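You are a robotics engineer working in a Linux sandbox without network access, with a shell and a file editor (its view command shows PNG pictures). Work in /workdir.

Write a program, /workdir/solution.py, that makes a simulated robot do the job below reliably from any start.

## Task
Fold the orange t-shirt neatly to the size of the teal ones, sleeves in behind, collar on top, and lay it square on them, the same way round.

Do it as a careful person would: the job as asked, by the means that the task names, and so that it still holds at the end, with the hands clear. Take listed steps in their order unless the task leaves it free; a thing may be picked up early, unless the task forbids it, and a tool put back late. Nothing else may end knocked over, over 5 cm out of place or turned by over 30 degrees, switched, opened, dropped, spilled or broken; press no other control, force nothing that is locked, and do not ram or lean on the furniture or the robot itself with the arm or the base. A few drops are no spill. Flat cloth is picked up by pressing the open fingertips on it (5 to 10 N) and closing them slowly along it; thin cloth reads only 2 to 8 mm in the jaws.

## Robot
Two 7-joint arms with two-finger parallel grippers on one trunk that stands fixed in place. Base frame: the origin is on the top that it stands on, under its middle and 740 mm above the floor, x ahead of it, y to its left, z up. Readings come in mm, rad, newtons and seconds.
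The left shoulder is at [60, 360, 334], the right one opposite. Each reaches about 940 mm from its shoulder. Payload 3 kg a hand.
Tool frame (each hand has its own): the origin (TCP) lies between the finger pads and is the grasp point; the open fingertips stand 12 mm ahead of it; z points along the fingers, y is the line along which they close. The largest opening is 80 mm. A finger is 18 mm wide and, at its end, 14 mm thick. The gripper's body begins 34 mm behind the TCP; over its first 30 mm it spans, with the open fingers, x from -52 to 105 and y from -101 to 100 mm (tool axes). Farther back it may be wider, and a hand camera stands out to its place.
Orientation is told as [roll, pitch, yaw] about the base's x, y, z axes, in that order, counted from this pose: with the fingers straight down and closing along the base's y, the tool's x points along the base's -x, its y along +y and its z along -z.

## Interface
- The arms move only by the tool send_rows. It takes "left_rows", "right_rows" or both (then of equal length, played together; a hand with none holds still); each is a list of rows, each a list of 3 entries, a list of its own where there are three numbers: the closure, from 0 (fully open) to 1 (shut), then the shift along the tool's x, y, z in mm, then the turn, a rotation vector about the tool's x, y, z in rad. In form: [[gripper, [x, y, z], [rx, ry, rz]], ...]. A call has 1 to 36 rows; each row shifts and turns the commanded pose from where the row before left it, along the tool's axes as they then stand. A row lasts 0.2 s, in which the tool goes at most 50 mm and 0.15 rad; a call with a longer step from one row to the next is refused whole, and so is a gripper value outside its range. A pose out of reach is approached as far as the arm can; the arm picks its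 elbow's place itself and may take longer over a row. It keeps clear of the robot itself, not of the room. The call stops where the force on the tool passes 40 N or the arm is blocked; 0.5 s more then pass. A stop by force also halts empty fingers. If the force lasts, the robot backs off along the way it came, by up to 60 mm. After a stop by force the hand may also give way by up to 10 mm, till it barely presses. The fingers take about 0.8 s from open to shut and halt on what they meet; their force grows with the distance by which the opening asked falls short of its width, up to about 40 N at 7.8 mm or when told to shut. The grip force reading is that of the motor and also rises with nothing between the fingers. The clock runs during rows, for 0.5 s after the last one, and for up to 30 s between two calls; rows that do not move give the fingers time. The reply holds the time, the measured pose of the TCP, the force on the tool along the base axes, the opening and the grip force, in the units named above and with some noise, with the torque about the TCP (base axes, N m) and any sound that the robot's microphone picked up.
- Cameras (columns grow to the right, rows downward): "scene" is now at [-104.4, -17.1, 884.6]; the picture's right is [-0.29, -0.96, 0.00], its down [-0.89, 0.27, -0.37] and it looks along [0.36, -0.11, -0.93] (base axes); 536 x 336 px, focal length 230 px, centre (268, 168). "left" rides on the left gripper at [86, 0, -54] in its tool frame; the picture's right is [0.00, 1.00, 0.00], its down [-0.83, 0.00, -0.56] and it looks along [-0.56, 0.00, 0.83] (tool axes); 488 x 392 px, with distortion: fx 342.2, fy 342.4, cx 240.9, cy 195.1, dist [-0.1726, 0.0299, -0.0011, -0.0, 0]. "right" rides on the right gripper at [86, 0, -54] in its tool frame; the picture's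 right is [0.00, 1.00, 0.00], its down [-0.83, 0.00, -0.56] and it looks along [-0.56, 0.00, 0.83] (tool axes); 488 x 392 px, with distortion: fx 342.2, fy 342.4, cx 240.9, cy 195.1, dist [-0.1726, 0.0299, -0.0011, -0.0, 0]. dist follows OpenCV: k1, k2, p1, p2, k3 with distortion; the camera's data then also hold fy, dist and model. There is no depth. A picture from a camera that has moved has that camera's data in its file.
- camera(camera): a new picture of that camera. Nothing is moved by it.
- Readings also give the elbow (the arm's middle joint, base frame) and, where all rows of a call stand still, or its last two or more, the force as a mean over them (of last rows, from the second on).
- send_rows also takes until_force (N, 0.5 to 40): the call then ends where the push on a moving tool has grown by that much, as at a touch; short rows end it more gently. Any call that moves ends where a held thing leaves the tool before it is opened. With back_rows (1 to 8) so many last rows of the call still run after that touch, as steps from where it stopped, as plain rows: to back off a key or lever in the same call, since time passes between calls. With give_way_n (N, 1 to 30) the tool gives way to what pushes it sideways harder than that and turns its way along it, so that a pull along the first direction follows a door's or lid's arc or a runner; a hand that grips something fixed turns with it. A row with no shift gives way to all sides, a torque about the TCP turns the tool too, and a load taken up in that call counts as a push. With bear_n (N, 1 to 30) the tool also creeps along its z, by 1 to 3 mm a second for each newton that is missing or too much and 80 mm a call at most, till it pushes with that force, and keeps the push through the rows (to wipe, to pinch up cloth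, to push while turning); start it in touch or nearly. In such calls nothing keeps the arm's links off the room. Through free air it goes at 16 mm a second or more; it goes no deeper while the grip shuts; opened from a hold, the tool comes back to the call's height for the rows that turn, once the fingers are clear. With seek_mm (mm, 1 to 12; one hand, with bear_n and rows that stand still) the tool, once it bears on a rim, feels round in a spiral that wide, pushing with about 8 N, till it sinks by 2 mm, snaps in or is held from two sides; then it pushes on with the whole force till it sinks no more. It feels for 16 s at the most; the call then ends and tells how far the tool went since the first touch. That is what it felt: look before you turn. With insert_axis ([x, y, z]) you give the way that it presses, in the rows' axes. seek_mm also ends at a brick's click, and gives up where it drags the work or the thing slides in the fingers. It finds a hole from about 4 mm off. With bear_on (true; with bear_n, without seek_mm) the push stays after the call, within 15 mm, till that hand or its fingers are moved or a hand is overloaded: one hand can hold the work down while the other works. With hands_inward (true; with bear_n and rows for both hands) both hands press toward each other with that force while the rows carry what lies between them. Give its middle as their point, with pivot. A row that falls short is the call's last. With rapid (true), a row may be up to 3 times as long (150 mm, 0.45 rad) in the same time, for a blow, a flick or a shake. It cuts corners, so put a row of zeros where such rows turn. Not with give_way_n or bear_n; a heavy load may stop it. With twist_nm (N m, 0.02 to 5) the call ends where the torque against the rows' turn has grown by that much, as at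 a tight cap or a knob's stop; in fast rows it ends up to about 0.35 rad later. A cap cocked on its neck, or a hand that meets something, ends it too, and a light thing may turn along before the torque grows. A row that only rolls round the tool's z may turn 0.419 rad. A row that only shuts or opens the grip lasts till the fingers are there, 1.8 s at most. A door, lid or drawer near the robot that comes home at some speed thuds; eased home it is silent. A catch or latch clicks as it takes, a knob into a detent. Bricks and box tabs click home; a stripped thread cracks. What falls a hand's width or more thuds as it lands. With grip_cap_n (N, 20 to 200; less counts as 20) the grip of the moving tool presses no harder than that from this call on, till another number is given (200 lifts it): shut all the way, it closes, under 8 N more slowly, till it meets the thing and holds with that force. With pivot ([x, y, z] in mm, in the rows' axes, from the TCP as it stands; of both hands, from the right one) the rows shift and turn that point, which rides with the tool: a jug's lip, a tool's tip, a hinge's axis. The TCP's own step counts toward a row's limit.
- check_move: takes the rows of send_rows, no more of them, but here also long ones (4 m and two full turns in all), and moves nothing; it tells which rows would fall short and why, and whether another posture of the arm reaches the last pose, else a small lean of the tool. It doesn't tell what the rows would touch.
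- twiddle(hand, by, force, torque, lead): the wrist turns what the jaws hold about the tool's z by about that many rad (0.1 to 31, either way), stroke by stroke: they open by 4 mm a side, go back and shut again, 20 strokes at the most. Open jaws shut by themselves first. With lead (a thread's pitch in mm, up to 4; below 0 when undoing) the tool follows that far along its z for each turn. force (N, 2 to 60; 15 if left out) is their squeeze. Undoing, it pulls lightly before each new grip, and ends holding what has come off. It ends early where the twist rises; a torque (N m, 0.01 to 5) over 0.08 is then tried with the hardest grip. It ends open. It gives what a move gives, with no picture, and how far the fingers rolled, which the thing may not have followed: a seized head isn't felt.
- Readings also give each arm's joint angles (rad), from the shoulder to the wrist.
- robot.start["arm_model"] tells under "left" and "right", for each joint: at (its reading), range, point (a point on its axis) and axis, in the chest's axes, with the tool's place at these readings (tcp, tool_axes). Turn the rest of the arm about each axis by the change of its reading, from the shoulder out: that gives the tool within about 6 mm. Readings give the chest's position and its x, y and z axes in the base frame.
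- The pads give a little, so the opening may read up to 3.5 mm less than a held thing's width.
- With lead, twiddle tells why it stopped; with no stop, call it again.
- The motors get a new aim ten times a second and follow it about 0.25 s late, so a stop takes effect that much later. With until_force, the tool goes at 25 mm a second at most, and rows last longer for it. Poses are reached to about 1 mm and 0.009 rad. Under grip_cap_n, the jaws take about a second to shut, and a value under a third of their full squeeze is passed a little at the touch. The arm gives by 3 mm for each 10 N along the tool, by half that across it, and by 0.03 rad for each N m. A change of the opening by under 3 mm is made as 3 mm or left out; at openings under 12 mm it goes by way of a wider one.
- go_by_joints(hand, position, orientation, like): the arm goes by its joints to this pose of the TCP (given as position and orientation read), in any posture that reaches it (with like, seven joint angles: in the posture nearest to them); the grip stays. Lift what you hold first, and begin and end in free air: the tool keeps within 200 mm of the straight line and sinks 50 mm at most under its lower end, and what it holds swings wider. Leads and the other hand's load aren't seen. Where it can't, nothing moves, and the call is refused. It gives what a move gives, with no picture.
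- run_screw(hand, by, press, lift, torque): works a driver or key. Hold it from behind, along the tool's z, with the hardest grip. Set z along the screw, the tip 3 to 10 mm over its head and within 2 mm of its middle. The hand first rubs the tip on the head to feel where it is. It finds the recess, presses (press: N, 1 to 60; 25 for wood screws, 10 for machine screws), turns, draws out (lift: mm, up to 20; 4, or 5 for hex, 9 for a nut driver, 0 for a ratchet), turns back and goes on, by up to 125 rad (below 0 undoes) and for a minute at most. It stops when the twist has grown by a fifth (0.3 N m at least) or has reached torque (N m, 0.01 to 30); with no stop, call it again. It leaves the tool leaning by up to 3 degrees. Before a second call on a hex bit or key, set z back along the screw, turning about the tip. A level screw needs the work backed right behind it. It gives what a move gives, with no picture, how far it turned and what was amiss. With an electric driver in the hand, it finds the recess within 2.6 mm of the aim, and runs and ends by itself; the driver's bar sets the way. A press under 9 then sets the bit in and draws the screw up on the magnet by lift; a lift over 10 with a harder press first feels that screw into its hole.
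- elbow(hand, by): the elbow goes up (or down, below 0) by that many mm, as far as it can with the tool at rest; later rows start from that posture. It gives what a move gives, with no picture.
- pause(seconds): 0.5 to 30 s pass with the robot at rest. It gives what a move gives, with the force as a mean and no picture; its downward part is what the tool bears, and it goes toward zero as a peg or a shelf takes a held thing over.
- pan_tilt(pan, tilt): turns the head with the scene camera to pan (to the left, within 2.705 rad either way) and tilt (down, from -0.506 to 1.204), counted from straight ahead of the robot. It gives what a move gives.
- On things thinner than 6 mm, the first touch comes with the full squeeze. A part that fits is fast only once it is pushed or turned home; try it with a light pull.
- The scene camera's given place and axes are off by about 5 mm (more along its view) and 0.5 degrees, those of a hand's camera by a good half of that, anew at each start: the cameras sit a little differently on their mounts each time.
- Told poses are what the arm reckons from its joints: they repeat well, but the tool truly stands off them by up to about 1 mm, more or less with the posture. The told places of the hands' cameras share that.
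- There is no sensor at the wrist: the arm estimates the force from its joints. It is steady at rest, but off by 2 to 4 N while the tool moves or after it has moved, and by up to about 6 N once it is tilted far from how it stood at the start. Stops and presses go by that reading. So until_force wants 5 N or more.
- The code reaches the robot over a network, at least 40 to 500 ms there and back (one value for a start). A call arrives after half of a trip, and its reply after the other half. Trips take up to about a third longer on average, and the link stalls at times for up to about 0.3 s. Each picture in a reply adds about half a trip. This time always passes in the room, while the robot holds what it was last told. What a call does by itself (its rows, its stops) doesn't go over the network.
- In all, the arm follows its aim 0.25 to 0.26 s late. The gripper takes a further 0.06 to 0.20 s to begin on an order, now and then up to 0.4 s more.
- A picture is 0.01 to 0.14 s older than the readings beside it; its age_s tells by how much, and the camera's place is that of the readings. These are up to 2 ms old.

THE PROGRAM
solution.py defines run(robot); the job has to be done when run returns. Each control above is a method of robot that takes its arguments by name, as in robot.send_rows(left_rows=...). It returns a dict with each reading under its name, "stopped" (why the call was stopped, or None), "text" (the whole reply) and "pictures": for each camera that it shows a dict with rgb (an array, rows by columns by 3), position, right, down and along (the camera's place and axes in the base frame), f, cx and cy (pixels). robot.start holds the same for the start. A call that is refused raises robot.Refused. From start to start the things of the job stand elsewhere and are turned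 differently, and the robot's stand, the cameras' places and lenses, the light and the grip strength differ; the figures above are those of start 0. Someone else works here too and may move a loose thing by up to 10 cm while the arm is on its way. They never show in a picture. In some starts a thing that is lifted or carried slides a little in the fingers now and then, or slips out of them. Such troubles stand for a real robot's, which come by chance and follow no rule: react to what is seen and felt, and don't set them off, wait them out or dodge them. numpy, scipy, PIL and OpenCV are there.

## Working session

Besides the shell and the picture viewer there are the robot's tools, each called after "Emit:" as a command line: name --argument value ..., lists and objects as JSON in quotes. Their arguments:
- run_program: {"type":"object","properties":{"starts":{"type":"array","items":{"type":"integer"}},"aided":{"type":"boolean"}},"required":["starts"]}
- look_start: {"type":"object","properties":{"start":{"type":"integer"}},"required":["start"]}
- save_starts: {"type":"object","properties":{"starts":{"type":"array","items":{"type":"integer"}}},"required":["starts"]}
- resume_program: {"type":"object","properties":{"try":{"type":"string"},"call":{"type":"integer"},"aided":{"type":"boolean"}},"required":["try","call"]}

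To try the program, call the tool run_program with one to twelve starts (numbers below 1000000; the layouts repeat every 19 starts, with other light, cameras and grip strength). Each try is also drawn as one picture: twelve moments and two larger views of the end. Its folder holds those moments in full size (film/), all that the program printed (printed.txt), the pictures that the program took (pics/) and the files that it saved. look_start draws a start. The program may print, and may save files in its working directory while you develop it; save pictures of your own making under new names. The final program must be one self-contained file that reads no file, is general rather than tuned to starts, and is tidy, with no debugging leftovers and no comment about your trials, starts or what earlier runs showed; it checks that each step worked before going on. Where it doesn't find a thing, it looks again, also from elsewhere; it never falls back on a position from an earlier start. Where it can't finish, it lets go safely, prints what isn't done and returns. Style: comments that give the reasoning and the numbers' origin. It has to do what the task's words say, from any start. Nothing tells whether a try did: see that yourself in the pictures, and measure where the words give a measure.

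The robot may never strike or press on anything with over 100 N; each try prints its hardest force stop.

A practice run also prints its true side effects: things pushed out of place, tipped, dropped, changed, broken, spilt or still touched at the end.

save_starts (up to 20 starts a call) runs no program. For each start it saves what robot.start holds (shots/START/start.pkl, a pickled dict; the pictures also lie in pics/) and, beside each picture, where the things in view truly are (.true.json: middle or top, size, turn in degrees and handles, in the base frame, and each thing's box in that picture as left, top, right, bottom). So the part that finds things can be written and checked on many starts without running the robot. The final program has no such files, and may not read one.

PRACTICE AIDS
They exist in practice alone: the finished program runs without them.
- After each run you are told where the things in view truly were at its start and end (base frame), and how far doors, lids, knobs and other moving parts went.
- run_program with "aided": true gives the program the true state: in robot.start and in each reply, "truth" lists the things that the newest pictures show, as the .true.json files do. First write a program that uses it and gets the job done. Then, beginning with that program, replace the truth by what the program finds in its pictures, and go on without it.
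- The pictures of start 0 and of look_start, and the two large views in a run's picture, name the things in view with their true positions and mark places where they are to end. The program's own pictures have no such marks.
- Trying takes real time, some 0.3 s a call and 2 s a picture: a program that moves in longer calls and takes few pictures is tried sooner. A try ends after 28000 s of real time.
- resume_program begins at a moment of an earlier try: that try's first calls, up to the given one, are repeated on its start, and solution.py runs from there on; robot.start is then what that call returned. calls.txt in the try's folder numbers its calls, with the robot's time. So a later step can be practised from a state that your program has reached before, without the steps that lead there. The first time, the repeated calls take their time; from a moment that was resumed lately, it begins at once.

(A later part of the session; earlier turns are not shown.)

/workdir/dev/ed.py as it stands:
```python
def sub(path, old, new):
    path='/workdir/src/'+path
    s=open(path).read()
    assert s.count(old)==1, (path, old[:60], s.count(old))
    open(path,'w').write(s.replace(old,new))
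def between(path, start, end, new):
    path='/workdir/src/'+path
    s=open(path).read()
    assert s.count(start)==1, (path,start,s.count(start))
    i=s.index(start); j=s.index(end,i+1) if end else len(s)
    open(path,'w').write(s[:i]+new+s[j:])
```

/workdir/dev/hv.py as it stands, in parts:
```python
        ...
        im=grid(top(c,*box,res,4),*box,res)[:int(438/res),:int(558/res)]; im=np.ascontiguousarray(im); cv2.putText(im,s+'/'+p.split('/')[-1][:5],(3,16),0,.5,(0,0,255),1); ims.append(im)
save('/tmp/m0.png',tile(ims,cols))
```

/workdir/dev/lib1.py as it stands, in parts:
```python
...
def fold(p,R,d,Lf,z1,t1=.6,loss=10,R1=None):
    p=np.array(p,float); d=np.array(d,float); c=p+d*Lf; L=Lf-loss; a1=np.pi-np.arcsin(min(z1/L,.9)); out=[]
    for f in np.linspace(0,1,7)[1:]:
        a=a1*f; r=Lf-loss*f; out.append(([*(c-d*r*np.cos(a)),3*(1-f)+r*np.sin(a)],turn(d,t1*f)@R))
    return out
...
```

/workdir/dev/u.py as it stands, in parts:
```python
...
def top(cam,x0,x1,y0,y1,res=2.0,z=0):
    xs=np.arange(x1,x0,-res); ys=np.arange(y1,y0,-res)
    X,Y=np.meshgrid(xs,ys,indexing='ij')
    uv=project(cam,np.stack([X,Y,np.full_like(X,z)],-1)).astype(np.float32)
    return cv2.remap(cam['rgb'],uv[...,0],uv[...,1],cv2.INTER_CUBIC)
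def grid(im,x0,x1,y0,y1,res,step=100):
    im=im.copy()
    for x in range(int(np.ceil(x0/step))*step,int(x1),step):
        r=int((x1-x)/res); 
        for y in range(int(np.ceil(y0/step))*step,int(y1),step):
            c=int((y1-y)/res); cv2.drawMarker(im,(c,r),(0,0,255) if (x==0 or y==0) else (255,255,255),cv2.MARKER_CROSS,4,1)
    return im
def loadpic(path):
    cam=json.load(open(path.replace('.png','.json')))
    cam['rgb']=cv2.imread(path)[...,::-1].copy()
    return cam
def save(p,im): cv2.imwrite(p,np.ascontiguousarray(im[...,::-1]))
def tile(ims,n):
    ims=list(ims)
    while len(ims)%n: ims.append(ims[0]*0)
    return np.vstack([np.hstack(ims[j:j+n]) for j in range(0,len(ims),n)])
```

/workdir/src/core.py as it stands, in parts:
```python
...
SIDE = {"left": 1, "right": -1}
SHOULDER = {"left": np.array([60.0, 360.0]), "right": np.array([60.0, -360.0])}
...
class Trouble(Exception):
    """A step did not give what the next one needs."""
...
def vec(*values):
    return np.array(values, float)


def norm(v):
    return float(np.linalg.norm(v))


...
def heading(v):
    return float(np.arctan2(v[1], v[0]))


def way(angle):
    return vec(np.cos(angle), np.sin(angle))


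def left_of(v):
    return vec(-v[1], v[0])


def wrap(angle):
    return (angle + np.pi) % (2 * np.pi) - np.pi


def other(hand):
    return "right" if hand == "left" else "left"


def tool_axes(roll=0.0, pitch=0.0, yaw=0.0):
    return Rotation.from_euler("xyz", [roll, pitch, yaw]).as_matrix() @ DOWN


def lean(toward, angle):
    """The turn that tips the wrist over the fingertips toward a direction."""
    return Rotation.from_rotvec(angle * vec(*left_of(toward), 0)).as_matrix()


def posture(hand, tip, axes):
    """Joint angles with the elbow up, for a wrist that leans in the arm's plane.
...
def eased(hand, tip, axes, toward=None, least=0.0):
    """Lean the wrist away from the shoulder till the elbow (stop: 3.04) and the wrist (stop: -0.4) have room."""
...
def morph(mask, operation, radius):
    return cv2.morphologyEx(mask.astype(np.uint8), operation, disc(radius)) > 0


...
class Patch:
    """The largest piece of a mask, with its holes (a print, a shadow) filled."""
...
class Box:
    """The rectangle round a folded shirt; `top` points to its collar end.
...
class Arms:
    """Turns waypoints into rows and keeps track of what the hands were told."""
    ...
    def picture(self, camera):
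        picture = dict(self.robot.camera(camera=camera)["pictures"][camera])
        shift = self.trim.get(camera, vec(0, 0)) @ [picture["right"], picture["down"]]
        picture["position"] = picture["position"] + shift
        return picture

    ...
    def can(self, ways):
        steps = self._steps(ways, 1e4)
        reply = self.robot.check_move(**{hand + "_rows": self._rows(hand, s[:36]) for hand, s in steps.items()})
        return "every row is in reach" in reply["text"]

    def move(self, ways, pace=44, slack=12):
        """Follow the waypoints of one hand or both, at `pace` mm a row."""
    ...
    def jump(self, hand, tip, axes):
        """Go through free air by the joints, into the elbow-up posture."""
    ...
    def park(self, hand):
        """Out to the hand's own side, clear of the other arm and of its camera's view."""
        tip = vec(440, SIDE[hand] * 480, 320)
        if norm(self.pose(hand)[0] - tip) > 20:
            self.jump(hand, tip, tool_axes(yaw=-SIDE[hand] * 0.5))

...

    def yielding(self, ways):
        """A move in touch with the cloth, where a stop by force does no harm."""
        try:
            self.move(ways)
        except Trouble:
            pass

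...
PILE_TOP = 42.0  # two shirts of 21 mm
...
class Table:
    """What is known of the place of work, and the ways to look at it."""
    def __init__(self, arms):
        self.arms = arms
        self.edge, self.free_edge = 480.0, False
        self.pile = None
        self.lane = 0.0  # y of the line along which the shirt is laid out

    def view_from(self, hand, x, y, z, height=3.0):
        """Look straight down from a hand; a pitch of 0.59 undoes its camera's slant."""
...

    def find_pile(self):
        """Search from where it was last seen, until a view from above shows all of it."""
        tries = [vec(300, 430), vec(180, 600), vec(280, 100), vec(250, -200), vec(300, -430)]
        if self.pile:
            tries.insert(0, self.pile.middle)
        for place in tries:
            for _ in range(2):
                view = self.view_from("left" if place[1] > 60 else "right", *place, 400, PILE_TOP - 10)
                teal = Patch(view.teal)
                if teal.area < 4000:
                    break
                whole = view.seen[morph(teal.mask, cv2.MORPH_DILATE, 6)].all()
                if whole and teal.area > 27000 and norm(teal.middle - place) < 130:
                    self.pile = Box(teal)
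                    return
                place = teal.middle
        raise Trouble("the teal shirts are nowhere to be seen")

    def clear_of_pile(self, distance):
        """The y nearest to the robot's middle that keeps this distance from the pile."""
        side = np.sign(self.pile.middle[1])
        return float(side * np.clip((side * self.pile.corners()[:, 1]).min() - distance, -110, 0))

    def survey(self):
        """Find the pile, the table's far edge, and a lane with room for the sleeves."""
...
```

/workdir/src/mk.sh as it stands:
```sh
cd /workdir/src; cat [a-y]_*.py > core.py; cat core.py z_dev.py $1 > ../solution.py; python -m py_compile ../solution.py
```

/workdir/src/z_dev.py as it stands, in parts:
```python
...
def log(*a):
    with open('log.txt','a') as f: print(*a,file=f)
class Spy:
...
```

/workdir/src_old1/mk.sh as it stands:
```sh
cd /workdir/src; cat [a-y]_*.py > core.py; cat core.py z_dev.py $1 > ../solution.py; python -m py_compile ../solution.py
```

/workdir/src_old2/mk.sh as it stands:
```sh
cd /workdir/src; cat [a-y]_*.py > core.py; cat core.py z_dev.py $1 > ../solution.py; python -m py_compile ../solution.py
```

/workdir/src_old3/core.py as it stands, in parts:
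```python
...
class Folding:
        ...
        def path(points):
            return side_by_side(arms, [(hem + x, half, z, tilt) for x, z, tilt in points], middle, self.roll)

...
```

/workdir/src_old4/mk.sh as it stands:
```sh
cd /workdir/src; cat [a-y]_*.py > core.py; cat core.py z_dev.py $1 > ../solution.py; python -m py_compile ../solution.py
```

```bash
cd /workdir/dev; cat > sc.py <<'EOF'
import sys,glob
import cv2,numpy as np
from u import tile,save
# scene crops: sc.py run cols x0,y0,x1,y1 start:first:last ...
run=sys.argv[1]; cols=int(sys.argv[2]); x0,y0,x1,y1=map(int,sys.argv[3].split(',')); ims=[]
for spec in sys.argv[4:]:
    s,a,b=spec.split(':')
    for p in sorted(glob.glob(f'/workdir/runs/{run}_start{s}/pics/*_scene.png')):
        n=int(p.split('/')[-1][:3])
        if int(a)<=n<=int(b):
            im=cv2.imread(p)[y0:y1,x0:x1]; k=1900/cols/(x1-x0)
            im=cv2.resize(im,None,fx=k,fy=k,interpolation=cv2.INTER_CUBIC); cv2.putText(im,f'{s}/{n}',(3,16),0,.5,(255,0,0),1); ims.append(im)
cv2.imwrite('/tmp/m0.png',tile(ims,cols))
EOF
python sc.py 058 8 200,20,340,220 21:100:200 27:100:200 30:100:200 37:100:250; for s in 21 27 30 37; do echo == $s; sed -n '/^creases/,/^packet/p' ../runs/058_start$s/log.txt | grep "^send" | cut -c1-170 | sed -n '3,5p;16,30p'; done
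```

```text
== 21
send t=175.2 r=1278 l [416  61   6] F6 g73.9 u157 q[ 0.1  0.6  0.6  2.5  0.5 -0.  -1.5] r [416 -69   6] F9 g73.7 u144 q[ 0.2  0.5  0.5  2.5  1.   0.  -2. ] 
send t=180.8 r=1345 l [417  60   7] F7 g6.3 u157 q[ 0.1  0.6  0.6  2.5  0.5 -0.1 -1.5] r [417 -69   6] F11 g4.6 u148 q[ 0.2  0.5  0.6  2.5  1.1 -0.  -2. ] 
send t=183.9 r=1384 l [361  61 250] F-2 g6.1 u-164 q[-0.1 -0.5  0.8  2.7  0.9  0.8 -1.5] r [361 -68 250] F0 g4.6 u-131 q[ 0.3 -0.4  0.4  2.7  0.7  0.7 -1.4] 
send t=211.3 r=1717 l [283  89 123] F0 g30.0 u14 q[-1.3  0.3  2.   2.9  0.4  0.4 -1.2] r [283 -89 122] F1 g29.6 u-62 q[ 0.1 -0.2  0.7  2.8  1.   0.6 -1.6] 
== 27
send t=205.6 r=1402 l [424  79   6] F10 g74.6 u155 q[ 0.   0.5  0.6  2.5  0.6 -0.  -1.6] r [428 -52   7] F7 g73.6 u154 q[ 0.2  0.6  0.5  2.5  0.7  0.  -1.7] 
send t=211.5 r=1484 l [424  78   7] F4 g4.3 u156 q[ 0.   0.6  0.6  2.5  0.6 -0.  -1.6] r [428 -52   7] F8 g5.9 u154 q[ 0.2  0.6  0.5  2.5  0.7 -0.  -1.7] 
send t=213.9 r=1515 l [364  79 250] F-4 g4.3 u-172 q[-0.1 -0.5  0.8  2.7  0.9  0.9 -1.6] r [364 -51 251] F1 g5.3 u-128 q[ 0.2 -0.4  0.6  2.7  0.7  0.7 -1.4] 
send t=241.6 r=1825 l [283  89 122] F-3 g30.4 u16 q[-1.3  0.3  2.   2.9  0.3  0.4 -1.1] r [282 -90 123] F0 g30.4 u-75 q[-0.1 -0.2  0.9  2.8  1.1  0.7 -1.6] 
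== 30
send t=158.4 r=1116 l [431  58   7] F10 g73.8 u157 q[ 0.1  0.6  0.6  2.5  0.4 -0.  -1.5] r [427 -72   7] F10 g73.9 u150 q[ 0.1  0.5  0.6  2.5  0.8  0.  -1.8] 
send t=161.4 r=1150 l [433  58   8] F12 g4.6 u159 q[ 0.1  0.6  0.6  2.5  0.4 -0.  -1.5] r [428 -72   8] F11 g6.5 u152 q[ 0.1  0.5  0.6  2.5  0.8 -0.  -1.8] 
send t=163.6 r=1176 l [367  58 250] F-0 g4.4 u-149 q[-0.  -0.5  0.8  2.7  0.8  0.8 -1.5] r [367 -74 250] F1 g5.4 u-137 q[ 0.2 -0.4  0.5  2.7  0.7  0.7 -1.4] 
send t=192.9 r=1521 l [283  89 123] F1 g30.4 u7 q[-1.4  0.3  2.1  2.9  0.5  0.4 -1.2] r [282 -90 123] F0 g30.0 u-76 q[-0.1 -0.2  0.9  2.8  1.1  0.7 -1.6] 
== 37
send t=290.9 r=2152 l [346  68   6] F4 g74.1 u157 q[-0.   0.6  0.8  2.7  0.6 -0.1 -1.6] r [350 -62   7] F1 g73.9 u43 q[ 1.1  0.4 -0.3  2.5  1.6  0.4 -2.2] 
send t=292.0 r=2165 l [346  68   6] F8 g73.9 u158 q[-0.   0.6  0.8  2.7  0.6 -0.1 -1.6] r [350 -62   6] F7 g73.7 u44 q[ 1.1  0.4 -0.3  2.5  1.6  0.3 -2.2] 
send t=297.6 r=2312 l [347  68   6] F9 g6.5 u156 q[-0.   0.6  0.8  2.7  0.6 -0.1 -1.6] r [350 -61   7] F9 g4.8 u44 q[ 1.1  0.4 -0.3  2.5  1.6  0.4 -2.2] 
send t=323.6 r=2516 l [248  65  33] F4 g29.7 u126 q[-0.2  0.4  0.9  2.9 -0.1 -0.2 -0.8] r [248 -64  32] F0 g29.7 u20 q[ 1.1  0.2 -0.1  2.7  1.7  0.3 -2.1] 
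send t=325.0 r=2529 l [259  89 122] F2 g29.7 u56 q[-1.2  0.6  1.7  2.9 -0.2  0.5 -0.8] r [258 -90 123] F2 g29.7 u-37 q[ 1.  -0.2 -0.2  2.9  0.9  0.7 -1.5] 
```

View /tmp/m0.png

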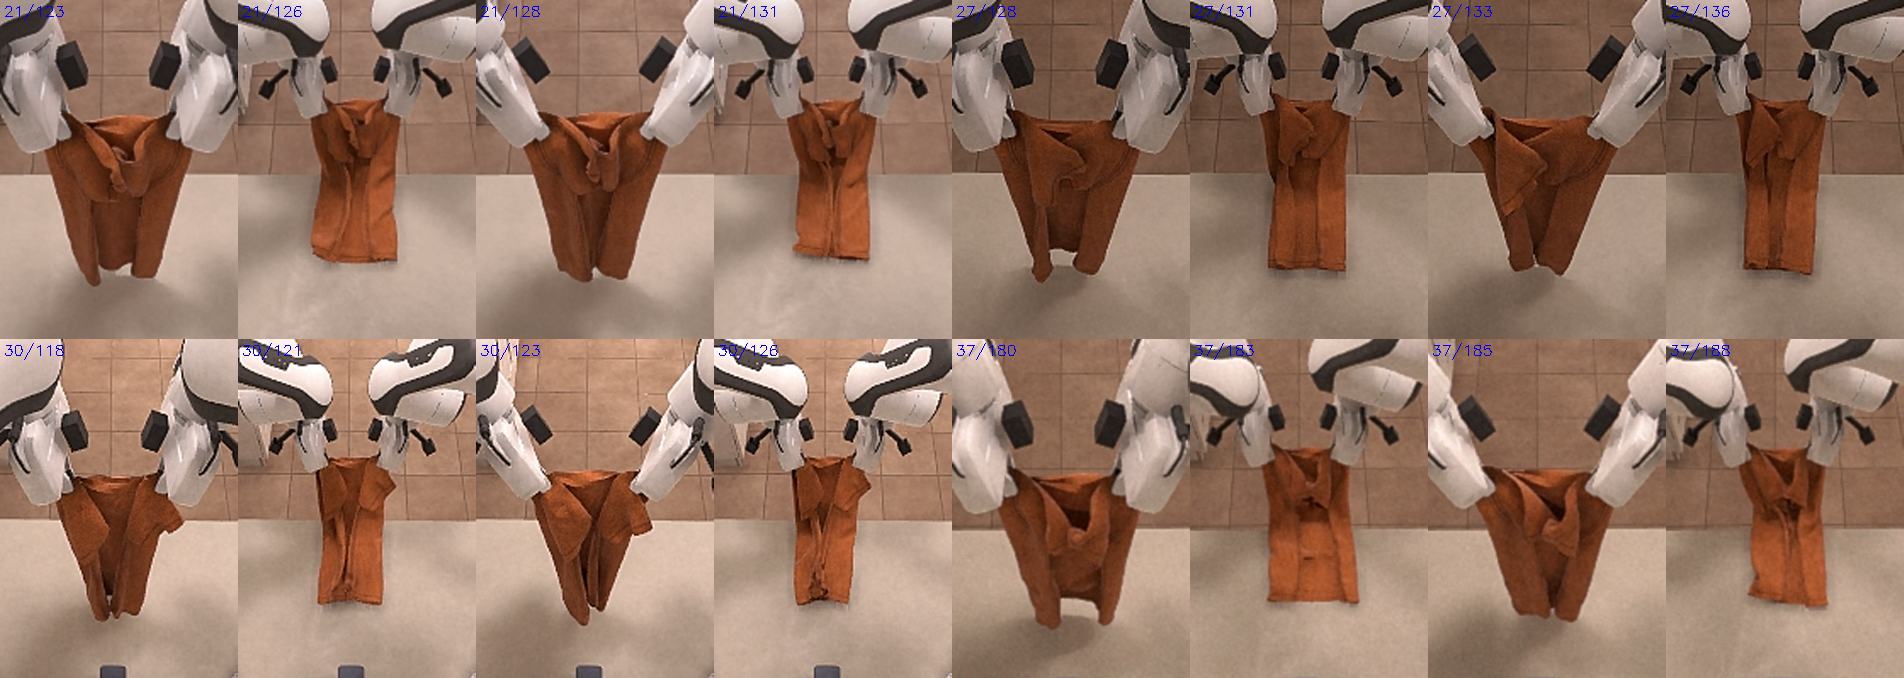

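```bash
cd /workdir/dev; python - <<'EOF'
import pickle,json
s=pickle.load(open('/workdir/shots/7/start.pkl','rb'))
for j in s['arm_model']['left']['joints'] if 'joints' in s['arm_model']['left'] else s['arm_model']['left']: print(j)
EOF
python - <<'EOF'
from u import *
import glob
ims=[]
for s,pat in (('053_start7','*_left.png'),('053_start14','*_left.png'),('053_start15','*_left.png')):
    for p in sorted(glob.glob(f'/workdir/runs/{s}/pics/{pat}'))[1:3]:
        c=loadpic(p); box=(-120,460,200,780); res=1.0
        im=np.ascontiguousarray(grid(top(c,*box,res,5),*box,res)); ims.append(im)
save('/tmp/m0.png',tile(ims,3))
EOF
```

```text
at
range
point
axis
slides
tcp
tool_axes
```

View /tmp/m0.png

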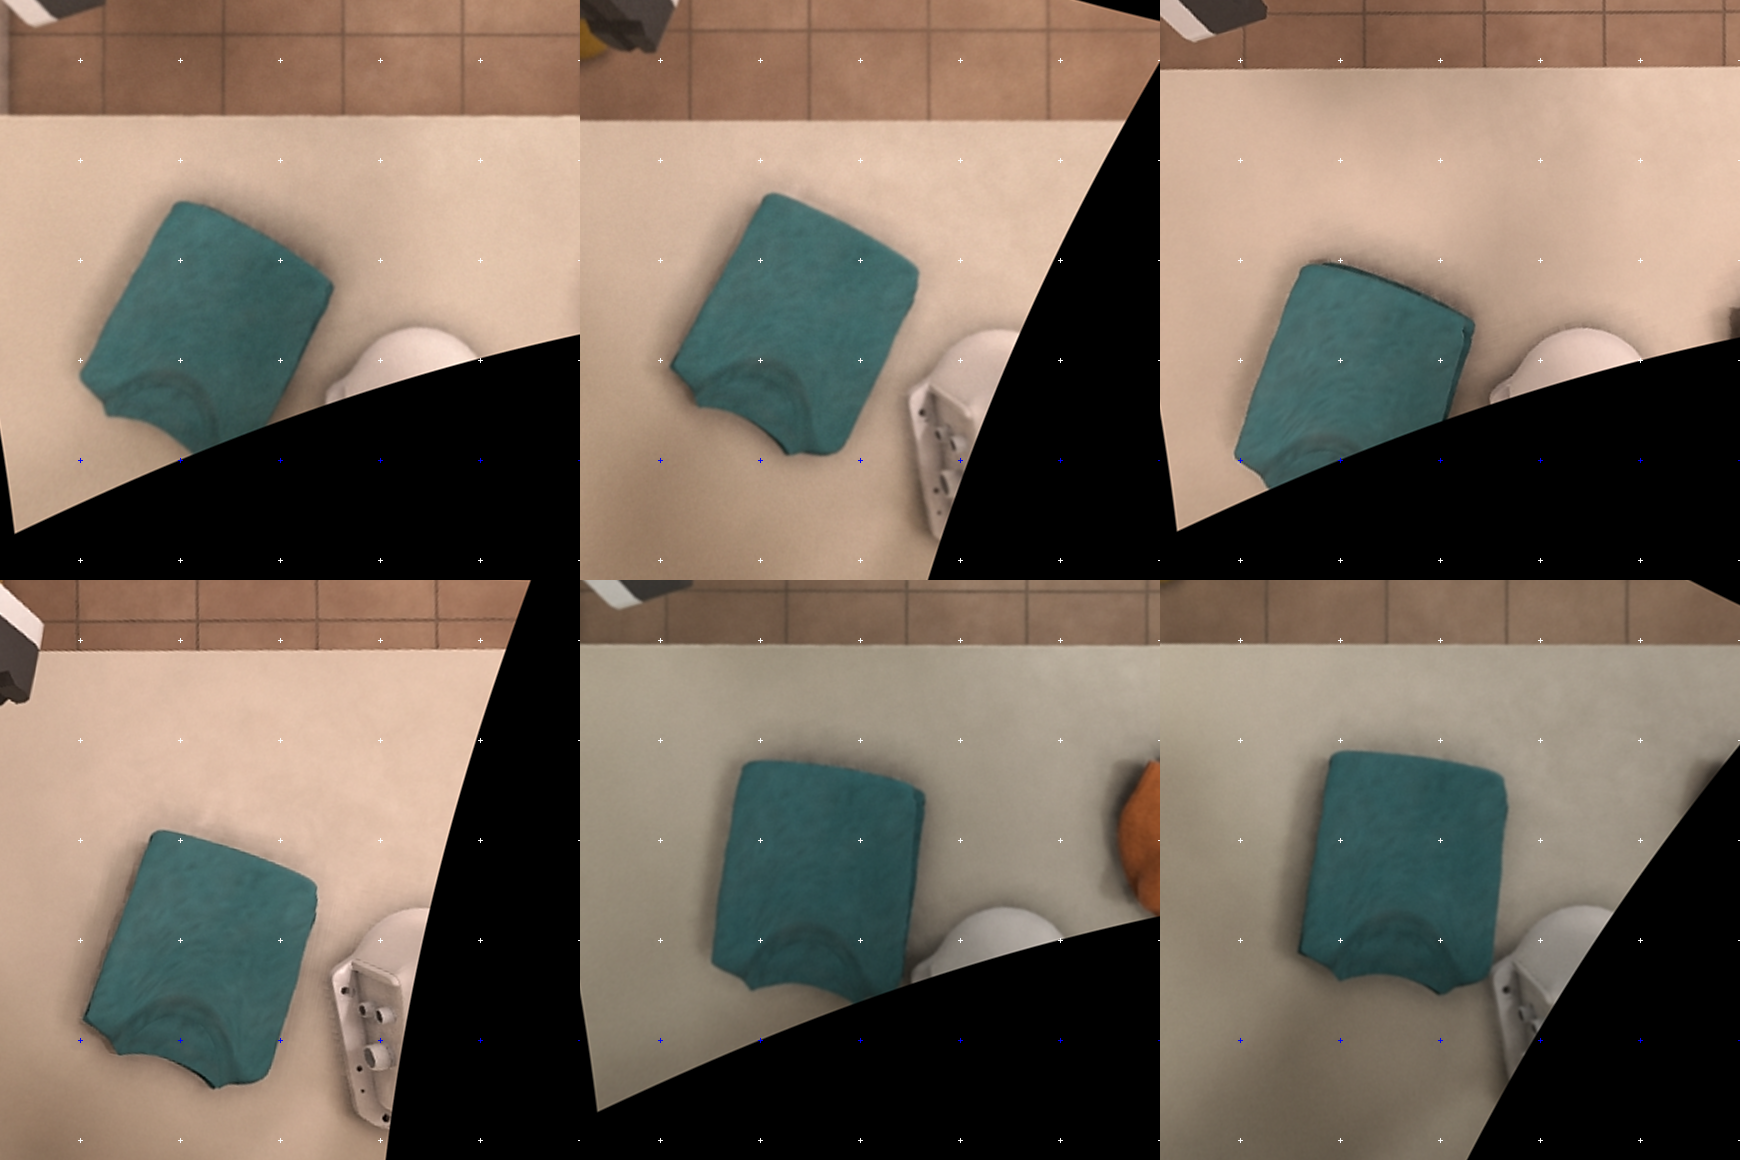

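View /workdir/runs/053_start14/film.png

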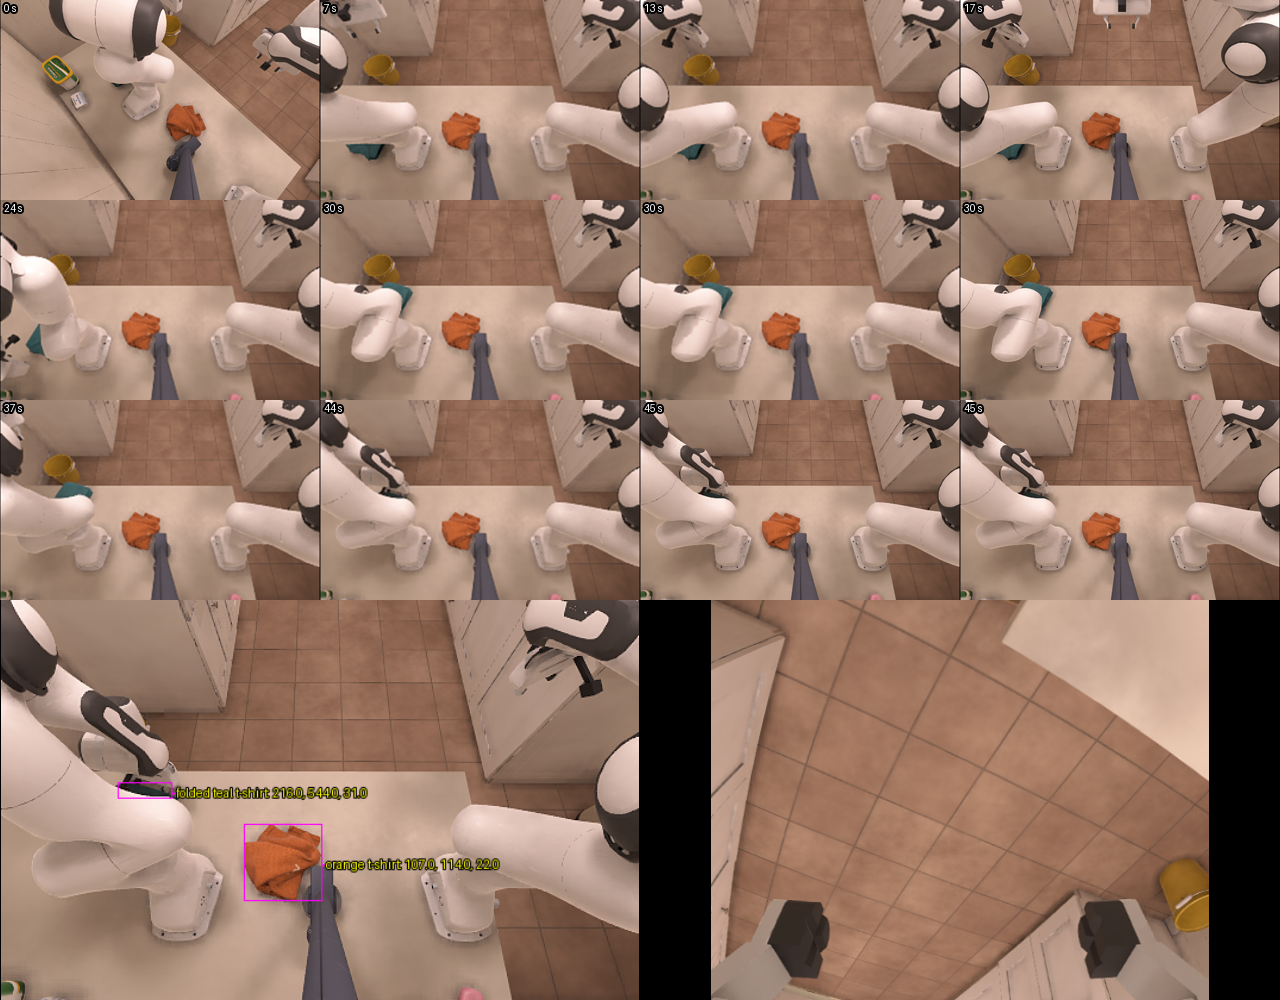

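```bash
cd /workdir/dev; python - <<'EOF'
import pickle,json
s=pickle.load(open('/workdir/shots/7/start.pkl','rb'))
for h in ('left','right'):
    m=s['arm_model'][h]
    for k in m: print(h,k,m[k])
EOF
python - <<'EOF'
import cv2
im=cv2.imread('/workdir/runs/058_start21/pics/126_scene.png')[20:130,190:350]
im2=cv2.imread('/workdir/runs/058_start21/pics/086_right.png')
im=cv2.resize(im,None,fx=5,fy=5,interpolation=cv2.INTER_CUBIC)
im2=cv2.resize(im2,(int(488*550/392),550),interpolation=cv2.INTER_CUBIC)
import numpy as np
cv2.imwrite('/tmp/m0.png',np.hstack([im,im2]))
EOF
```

```text
left at [-0.4667, -0.46914, 0.01274, 2.46667, 0.00646, 1.14459, -0.45658]
left range [[-2.86234, 2.86234], [-1.72788, 1.72788], [-2.86234, 2.86234], [0.10472, 3.03687], [-2.86234, 2.86234], [-0.57596, 3.12414], [-3.64774, 2.07694]]
left point [[60.0, 360.0, 0.0], [60.0, 360.0, 0.0], [-67.6, 295.7, 281.9], [-1.4, 327.9, 319.2], [343.0, 497.0, 235.4], [343.0, 497.0, 235.4], [421.9, 535.9, 128.3]]
left axis [[0.0, 0.0, -1.0], [-0.4499, 0.8931, 0.0], [0.4038, 0.2034, -0.8919], [-0.4397, 0.8981, 0.0058], [-0.8166, -0.4024, 0.4139], [-0.4421, 0.897, 0.0], [0.0004, 0.0003, 1.0]]
left slides [False, False, False, False, False, False, False]
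left tcp [421.8, 535.9, 28.3]
left tool_axes [[-1.0, -0.0014, 0.0004], [-0.0014, 1.0, -0.0003], [-0.0004, -0.0003, -1.0]]
right at [0.50667, 0.55693, 0.10175, 1.42262, -0.05882, 1.16326, 0.61558]
right range [[-2.86234, 2.86234], [-1.72788, 1.72788], [-2.86234, 2.86234], [0.10472, 3.03687], [-2.86234, 2.86234], [-0.57596, 3.12414], [-3.64774, 2.07694]]
right point [[60.0, -360.0, 0.0], [60.0, -360.0, 0.0], [206.0, -279.0, 268.3], [262.9, -237.8, 224.9], [580.1, -19.0, 149.0], [580.1, -19.0, 149.0], [652.1, 31.9, 42.2]]
right axis [[0.0, 0.0, 1.0], [-0.4853, 0.8744, 0.0], [0.4621, 0.2565, 0.8489], [-0.5582, 0.828, 0.0537], [0.7498, 0.5311, -0.3947], [-0.5782, 0.8159, -0.0004], [0.0017, 0.0008, -1.0]]
right slides [False, False, False, False, False, False, False]
right tcp [652.3, 32.0, -57.8]
right tool_axes [[-1.0, -0.0009, -0.0017], [-0.0009, 1.0, 0.0008], [0.0017, 0.0008, -1.0]]
```

View /tmp/m0.png

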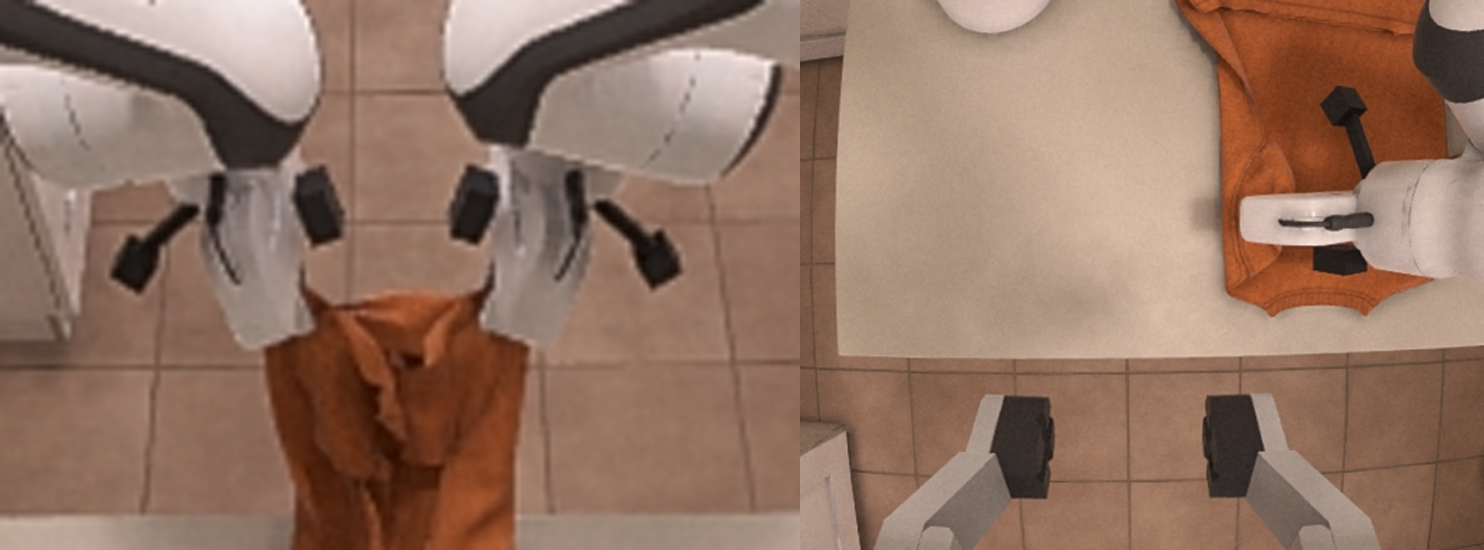

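```bash
cd /workdir/src; mv f_place.py /workdir/dev/old_f_place.py
cat > f_slide.py <<'EOF'

# -------------------------------------------------------- sliding the pile

HALF = vec(110, 91)  # of the pile: along it and across it
GYRATION = 78.0      # its mean distance from its middle, which sets how friction resists a turn
# What stands on the table: both arms' feet, round in front and wider behind, and the mast's.
FEET = np.array([SHOULDER[hand] + offset for hand in SIDE for offset in
                 [72 * way(angle) for angle in np.arange(-1.2, 1.3, 0.3)] + [(x, y) for x in (10, -60, -130) for y in (-92, 92)]]
                + [(37, y) for y in (-40, 0, 40)])


def turned(v, angle):
    return norm(v) * way(heading(v) + angle)


def pose_of(box):
    """x, y and the heading from the collar to the fold."""
    return vec(*box.middle, heading(-box.top))


def room_round(poses, places):
    """The least distance between the pile at some poses and some places."""
    offset = places[None] - poses[:, None, :2]
    cos, sin = np.cos(poses[:, 2:]), np.sin(poses[:, 2:])
    along, across = offset[..., 0] * cos + offset[..., 1] * sin, offset[..., 1] * cos - offset[..., 0] * sin
    return np.maximum(abs(along) - HALF[0], abs(across) - HALF[1]).min()


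class Push:
    """One even arc between two poses, and the best way for two open fingers to drive it.

    On such an arc friction's line of action stays fixed in the pile. The push is
    stable if that line meets a side steeply and runs between the fingertips.
    """

    def __init__(self, start, end, obstacles, loaded, barred=()):
        self.cost, self.end = np.inf, end
        turn, chord = wrap(end[2] - start[2]), end[:2] - start[:2]
        size = np.sinc(turn / 2 / np.pi)
        speed = turned(chord, -start[2] - turn / 2) / size
        quarter = int(np.round(heading(speed) / (np.pi / 2)))
        inward, (deep, wide) = way(quarter * np.pi / 2), HALF[::-1] if quarter % 2 else HALF
        drift = speed @ left_of(inward) / max(speed @ inward, 1e-6)
        line = -GYRATION ** 2 * turn / max(speed @ inward, 1e-6) - deep * drift
        if abs(drift) > 0.6 or abs(line) > wide - 35 or abs(turn) > 1.3:
            return
        parts = np.linspace(0, 1, int(norm(chord) / 30) + 2)
        poses = np.array([[*(start[:2] + turned(chord, (part - 1) * turn / 2) * part * np.sinc(part * turn / 2 / np.pi) / size),
                           start[2] + part * turn] for part in parts])
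        if room_round(poses, obstacles) < min(14, room_round(poses[[0]], obstacles) - 2, room_round(poses[[-1]], obstacles) - 2):
            return
        self.headings = poses[:, 2] + quarter * np.pi / 2
        ahead = np.stack([np.cos(self.headings), np.sin(self.headings)], -1)
        aside = ahead @ [[0, 1], [-1, 0]]
        for shift in np.linspace(-1, 1, 7) * (wide - 62):
            tips = poses[:, :2] - (deep + 9) * ahead + shift * aside
            near = np.vstack([tips[:1] - 35 * ahead[:1] + u * aside[:1] for u in (-50, 50)] + [tips - 50 * aside, tips + 50 * aside])
            if abs(line - shift) > 30 or np.linalg.norm(near[:, None] - obstacles, axis=-1).min() < 30:
                continue
            for hand in SIDE:
                for tilt in (0.4,) if loaded else (0.3, 0.0):
                    cost = (150 + norm(chord) + 3 * abs(line - shift) + 100 * abs(drift)
                            + self.strain(hand, tips, -219 * np.sin(tilt) * ahead, aside))
                    if cost < self.cost and (hand, quarter % 4) not in barred:
                        self.cost, self.hand, self.tips, self.tilt, self.side = cost, hand, tips, tilt, quarter % 4

    @staticmethod
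    def strain(hand, tips, wrists, aside):
        """A price for the arm's awkwardness: a low wrist is at ease 290 to 770 mm from its shoulder."""
        out = np.linalg.norm(tips + wrists - SHOULDER[hand], axis=1)
        body = np.vstack([tips + wrists] + [tips + wrists / 4 + u * aside for u in (-85, 85)])
        if out.min() < 215 or out.max() > 780 or np.linalg.norm(body - SHOULDER[other(hand)], axis=1).min() < 135:
            return np.inf
        return 8 * max(290 - out.min(), 0) + max(out.max() - 650, 0)


class Sliding:
    """The teal shirts are stiff, so they slide as one, and what lies on them rides along."""

    def __init__(self, arms, table):
        self.arms, self.table = arms, table

    def to(self, goal, near, loaded=False):
        """Push and look by turns, till the pile is within `near` mm and near / 150 rad of a pose."""
        table, barred = self.table, set()
        for _ in range(10):
            obstacles = FEET if loaded else np.vstack([FEET, table.cloth_outline])
            pose = pose_of(table.pile)
            log('pile', pose.round(2), 'goal', goal.round(2), table.pile.length.round(), table.pile.width.round())
            if norm(pose[:2] - goal[:2]) < near and abs(wrap(pose[2] - goal[2])) < near / 150:
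                return
            push = self.plan(pose, goal, near, obstacles, loaded, barred)
            if self.drive(push):
                barred.clear()
                table.find_pile(push.end, loaded)
            else:
                barred.add((push.hand, push.side))
        raise Trouble("the pile can't be slid into place")

    def plan(self, start, goal, near, obstacles, loaded, barred):
        """The first push of the cheapest way there, over at most two of some random poses."""
        random, turn = np.random.default_rng(0), wrap(goal[2] - start[2])
        goals = [goal] + list(goal + random.uniform(-0.4, 0.4, (6, 3)) * near * [1, 1, 1 / 150])
        low = np.minimum(start, goal) - [60, 120, 0]
        high = np.maximum(start, goal) + [200, 120, 0]
        low[2], high[2] = start[2] + min(turn, 0) - 0.45, start[2] + max(turn, 0) + 0.45
        high[0] = min(high[0], self.table.farthest_pile())
        stops = [stop for stop in random.uniform(low, high, (700, 3)) if room_round(stop[None], obstacles) > 14]

        def push(a, b, barred=()):
            return Push(a, b, obstacles, loaded, barred)

        routes = [[push(start, end, barred)] for end in goals]
        firsts = [first for first in (push(start, stop, barred) for stop in stops) if first.cost < np.inf]
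        routes += [[first, push(first.end, goal)] for first in firsts]
        if min(sum(p.cost for p in route) for route in routes) == np.inf:
            lasts = [(stop, last) for stop in stops for last in [push(stop, goal)] if last.cost < np.inf]
            routes += [[first, push(first.end, stop), last] for first in firsts[:60] for stop, last in lasts[:60]]
        route = min(routes, key=lambda route: sum(p.cost for p in route))
        if sum(p.cost for p in route) == np.inf:
            raise Trouble("there is no way to slide the pile")
        log('route', [(p.hand, p.side, p.tilt, p.end.round(2).tolist(), round(p.cost)) for p in route])
        return route[0]

    def drive(self, push):
        """Make a push, or return False if the arm can't.

        The fingers creep up the side: sinking, they would jam it against the table.
        """
        arms, hand = self.arms, push.hand
        arms.park(other(hand))
        for flip in (0, np.pi):
            axes = [lean(-way(h), push.tilt) @ tool_axes(yaw=h + flip) for h in push.headings]
            points = [((*tip, z), a) for tip, z, a in zip(push.tips, np.linspace(9, 15, len(axes)), axes)]
            rolls = [posture(hand, *point)[6] for point in points]
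            first, last = push.tips[0] - 35 * way(push.headings[0]), push.tips[-1] - 30 * way(push.headings[-1])
            descent = [((*first, 60), None, 80.0), ((*first, 9), axes[0])]
            if (-3.45 < min(rolls) and max(rolls) < 1.9 and np.ptp(rolls) < np.pi
                    and arms.jump(hand, (*first, 120), eased(hand, (*first, 120), axes[0]))
                    and arms.can({hand: descent + points})):
                break
        else:
            return False
        arms.move({hand: descent})
        arms.yielding({hand: points}, 20)
        tip, axes = arms.aim[hand]
        tip = tip + [*(last - push.tips[-1]), 0]
        arms.yielding({hand: [(tip + [0, 0, 25],), (tip + [0, 0, 110], eased(hand, tip + [0, 0, 110], axes))]})
        return True
EOF
python - <<'EOF'
import sys; sys.path.insert(0,'/workdir/dev')
from ed import *
sub('c_arms.py','''    def yielding(self, ways):
        """A move in touch with the cloth, where a stop by force does no harm."""
        try:
            self.move(ways)''','''    def yielding(self, ways, pace=44):
        """A move in touch with the cloth, where a stop by force does no harm."""
        try:
            self.move(ways, pace)''')
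between('d_spread.py','    def find_pile(self','    def clear_of_pile','''    def find_pile(self, expected=None, loaded=False):
        """Search from where it should be, until a view from above shows all of it."""
        tries = [vec(300, 430), vec(180, 600), vec(280, 100), vec(250, -200), vec(300, -430)]
        if self.pile:
            tries.insert(0, self.pile.middle)
        if expected is not None:
            tries.insert(0, expected[:2])
        for place in tries:
            for _ in range(2):
                view = self.view_from("left" if place[1] > 60 else "right", *place, 400, PILE_TOP - 10 + 15 * loaded)
                teal = Patch(view.teal | view.orange & loaded)
                if teal.area < 4000:
                    break
                whole = view.seen[morph(teal.mask, cv2.MORPH_DILATE, 6)].all()
                if whole and teal.area > 27000 and norm(teal.middle - place) < 130:
                    self.pile = Box(teal, self.pile.top if loaded and expected is None else -way(expected[2]) if loaded else None)
                    return view
                place = teal.middle
        raise Trouble("the teal shirts are nowhere to be seen")

    def farthest_pile(self):
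        """The x up to which the pile's middle is safe: over the table, and with room for a hand behind it."""
        return self.edge - (62 if self.free_edge else 115)

''')
sub('d_spread.py','''        self.lane = 0.0  # y of''','''        self.cloth_outline = np.zeros((0, 2))  # as last seen
        self.lane = 0.0  # y of''')
print('ok')
EOF
cat > t8.py <<'EOF'
def run(robot):
    a=Arms(Spy(robot)); t=Table(a); s=Sliding(a,t)
    try:
        t.survey(); log('edge',t.edge,t.free_edge,t.lane,t.pile.middle)
        home=pose_of(t.pile)
        lane=-np.interp(t.edge,[346,396,445,490],[0,40,80,100])
        s.to(vec(t.farthest_pile(),lane+(215 if t.edge>420 else 260),0),18); log('== in')
        fp=t.find_pile; t.find_pile=lambda e,l=False: fp(e,False)
        s.to(home,15,True); log('== home')
    except Trouble as e:
        log('TROUBLE',e); a.picture('scene')
EOF
sed -i "s/if 'orange' in t\['name'\]: log('pic',k\['camera'\],\(.*\)); break/if 'orange' in t['name']: log('pic',k['camera'],\1)\n                    elif 'teal' in t['name']: log('  teal',t['centre'],t['yaw'])/; /else: log('pic',k\['camera'\])/d" z_dev.py; cat z_dev.py | sed -n 12,24p; sh mk.sh t8.py && echo built
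cat > /workdir/dev/pl.py <<'EOF'
import sys,time; sys.path.insert(0,'/workdir/src')
import core; from core import *
core.log=lambda *a: print('   ',*a)
L={0:(290,264,88,496),1:(289,472,93,493),2:(292,431,91,488),3:(282,493,60,496),5:(335,328,100,490),6:(290,408,101,442),7:(135,570,62,346),8:(276,472,82,490),9:(312,253,89,494),10:(274,495,87,447),11:(306,483,102,489),12:(215,160,67,399),13:(300,484,68,487),14:(81,586,71,396),15:(167,544,82,396),16:(281,409,108,494),17:(242,575,89,445),18:(286,403,92,440),4:(170,-167,-99,501)}
for k,(x,y,yaw,E) in L.items():
    if len(sys.argv)>1 and str(k) not in sys.argv[1].split(','): continue
    t=Table(None); t.edge=E; t.free_edge=k!=4; s=Sliding(None,t)
    lane=-np.interp(E,[346,396,445,490],[0,40,80,100]); W=vec(t.farthest_pile(),(lane+210)*np.sign(y),0); H=vec(x,y,np.radians(yaw-90))
    print(k,H.round(2),W)
    for a,b,l in ((H,W,False),(W,H,True)):
        t0=time.time()
        try: s.plan(a,b,15,FEET,l,set())
        except Trouble as e: print('    ',e)
        if time.time()-t0>2: print('    %.1fs'%(time.time()-t0))
EOF
python /workdir/dev/pl.py
```

```text
ok
            try: L=f(**k)
            except s._r.Refused as e: log('REFUSED',n,k.get('hand'),np.round(k.get('position',0)),str(e)[:160]); raise
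            if 'time' in L: s._t=L['time']
            if n=='send_rows' and all(len(v)==1 and v[0][0]==1 for v in k.values()): log('SHUT %.1f'%(L['time']-t0), ' | '.join(l[:200] for l in L['text'].split('\n') if not l.startswith(('left_','right_','chest','head','time')))[:500])
            if n=='camera':
                for t in L.get('truth') or []:
                    if 'orange' in t['name']: log('pic',k['camera'],[[int(x) for x in p] for p in t['own_corners']],t['neck'],t['lies_open'],t['top_z'])
                    elif 'teal' in t['name']: log('  teal',t['centre'],t['yaw'])
            elif n=='check_move':
                if 'every row is in reach' not in L['text']: log('CANT',L['text'][:250].replace('\n',' '))
            else:
                hs=[h for h in SIDE if h+'_rows' in k or k.get('hand')==h]
                def one(h):
built
0 [ 2.90e+02  2.64e+02 -3.00e-02] [434. 110.   0.]
    route [('left', 3, 0.3, [266.19, 179.15, -0.36], 301), ('right', 0, 0.0, [434.0, 110.0, 0.0], 357)]
    route [('left', 2, 0.4, [368.89, 99.03, 0.3], 219), ('left', 1, 0.4, [290.0, 264.0, -0.03], 370)]
1 [2.89e+02 4.72e+02 5.00e-02] [431. 110.   0.]
    route [('left', 3, 0.3, [436.22, 113.79, -0.04], 587)]
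    route [('left', 1, 0.4, [293.29, 466.4, 0.07], 581)]
2 [2.92e+02 4.31e+02 2.00e-02] [426.         110.88888889   0.        ]
    route [('left', 3, 0.3, [427.28, 113.64, 0.0], 601)]
    route [('left', 1, 0.4, [296.29, 425.4, 0.04], 542)]
3 [282.   493.    -0.52] [434. 110.   0.]
    route [('right', 1, 0.3, [295.82, 511.22, -0.3], 314), ('left', 3, 0.3, [434.0, 110.0, 0.0], 670)]
    route [('left', 1, 0.4, [432.23, 332.43, -0.83], 420), ('left', 2, 0.4, [282.0, 493.0, -0.52], 392)]
5 [3.35e+02 3.28e+02 1.70e-01] [428. 110.   0.]
    route [('left', 3, 0.3, [422.2, 113.76, 0.03], 569)]
    route [('left', 1, 0.4, [339.29, 322.4, 0.19], 415)]
6 [2.90e+02 4.08e+02 1.90e-01] [380.         132.44897959   0.        ]
    route [('left', 3, 0.3, [374.2, 136.21, 0.03], 589)]
    route [('left', 1, 0.4, [294.29, 402.4, 0.21], 476)]
7 [ 1.35e+02  5.70e+02 -4.90e-01] [284. 210.   0.]
    route [('left', 0, 0.3, [282.75, 558.71, -0.26], 869), ('left', 3, 0.3, [284.0, 210.0, 0.0], 1088)]
    route [('left', 1, 0.4, [278.07, 628.62, 0.4], 623), ('left', 2, 0.4, [135.0, 570.0, -0.49], 367)]
8 [ 2.76e+02  4.72e+02 -1.40e-01] [428. 110.   0.]
    route [('left', 3, 0.3, [433.22, 113.79, -0.04], 656)]
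    route [('right', 1, 0.4, [277.64, 469.24, -0.18], 631)]
9 [ 3.12e+02  2.53e+02 -2.00e-02] [432. 110.   0.]
    route [('right', 0, 0.0, [392.88, 257.58, 0.29], 253), ('left', 3, 0.3, [432.0, 110.0, 0.0], 318)]
    route [('left', 2, 0.4, [378.28, 102.57, 0.24], 207), ('left', 1, 0.4, [312.0, 253.0, -0.02], 354)]
10 [ 2.74e+02  4.95e+02 -5.00e-02] [385.         129.11111111   0.        ]
    route [('left', 3, 0.3, [390.22, 132.9, -0.04], 646)]
    route [('right', 1, 0.4, [275.64, 492.24, -0.09], 623)]
11 [3.06e+02 4.83e+02 2.10e-01] [427.         110.44444444   0.        ]
    route [('left', 3, 0.3, [423.11, 114.8, 0.0], 559)]
    route [('left', 1, 0.4, [310.29, 477.4, 0.23], 571)]
12 [215.  160.   -0.4] [337.         167.55102041   0.        ]
    route [('right', 1, 0.3, [276.95, 216.9, -0.63], 270), ('right', 0, 0.0, [337.0, 167.55, 0.0], 267)]
    route [('left', 2, 0.4, [215.0, 160.0, -0.4], 301)]
13 [ 3.00e+02  4.84e+02 -3.80e-01] [425.         111.33333333   0.        ]
    route [('left', 3, 0.3, [426.64, 108.57, -0.04], 647)]
    route [('right', 1, 0.4, [301.64, 481.24, -0.42], 640)]
14 [ 8.10e+01  5.86e+02 -3.30e-01] [334. 170.   0.]
    route [('left', 0, 0.3, [325.95, 544.36, -0.64], 487), ('left', 3, 0.3, [334.0, 170.0, 0.0], 905)]
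    route [('right', 1, 0.4, [326.22, 427.46, -0.62], 446), ('left', 2, 0.4, [81.0, 586.0, -0.33], 579)]
15 [ 1.67e+02  5.44e+02 -1.40e-01] [334. 170.   0.]
    route [('left', 0, 0.3, [317.18, 490.05, -0.51], 690), ('left', 3, 0.3, [334.0, 170.0, 0.0], 832)]
    route [('right', 1, 0.4, [312.69, 481.62, -0.37], 532), ('left', 2, 0.4, [167.0, 544.0, -0.14], 331)]
16 [2.81e+02 4.09e+02 3.10e-01] [432. 110.   0.]
    route [('left', 3, 0.3, [428.11, 114.36, 0.0], 783)]
    route [('left', 1, 0.4, [285.29, 403.4, 0.33], 516)]
17 [ 2.42e+02  5.75e+02 -2.00e-02] [383. 130.   0.]
    route [('left', 3, 0.3, [383.0, 130.0, 0.0], 751)]
    route [('right', 1, 0.4, [243.64, 572.24, -0.05], 776)]
18 [2.86e+02 4.03e+02 3.00e-02] [378.         134.08163265   0.        ]
    route [('left', 3, 0.3, [379.64, 131.32, -0.04], 618)]
    route [('left', 1, 0.4, [290.29, 397.4, 0.05], 467)]
4 [ 170.  -167.    -3.3] [ 386. -110.    0.]
    route [('left', 2, 0.3, [270.17, -198.29, -4.12], 286), ('left', 2, 0.3, [316.51, -261.26, -5.08], 286), ('left', 0, 0.0, [386.0, -110.0, 0.0], 507)]
    route [('right', 2, 0.4, [309.13, -130.97, 0.76], 287), ('left', 2, 0.4, [265.83, -250.54, 2.04], 324), ('right', 0, 0.4, [170.0, -167.0, -3.3], 300)]
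```

```bash
cd /workdir/src; python - <<'EOF'
import sys; sys.path.insert(0,'/workdir/dev')
from ed import *
sub('f_slide.py','def __init__(self, start, end, obstacles, loaded, barred=()):','def __init__(self, start, end, obstacles, farthest, loaded, barred=()):')
sub('f_slide.py','''        if room_round(poses, obstacles) < min(14, room_round(poses[[0]], obstacles) - 2, room_round(poses[[-1]], obstacles) - 2):
            return
''','''        if (room_round(poses, obstacles) < min(14, room_round(poses[[0, -1]], obstacles) - 2)
                or poses[:, 0].max() > max(farthest, start[0]) + 8):
            return
''')
sub('f_slide.py','return Push(a, b, obstacles, loaded, barred)','return Push(a, b, obstacles, self.table.farthest_pile(), loaded, barred)')
print('ok')
EOF
sh mk.sh t8.py && echo built
```

```text
ok
built
```

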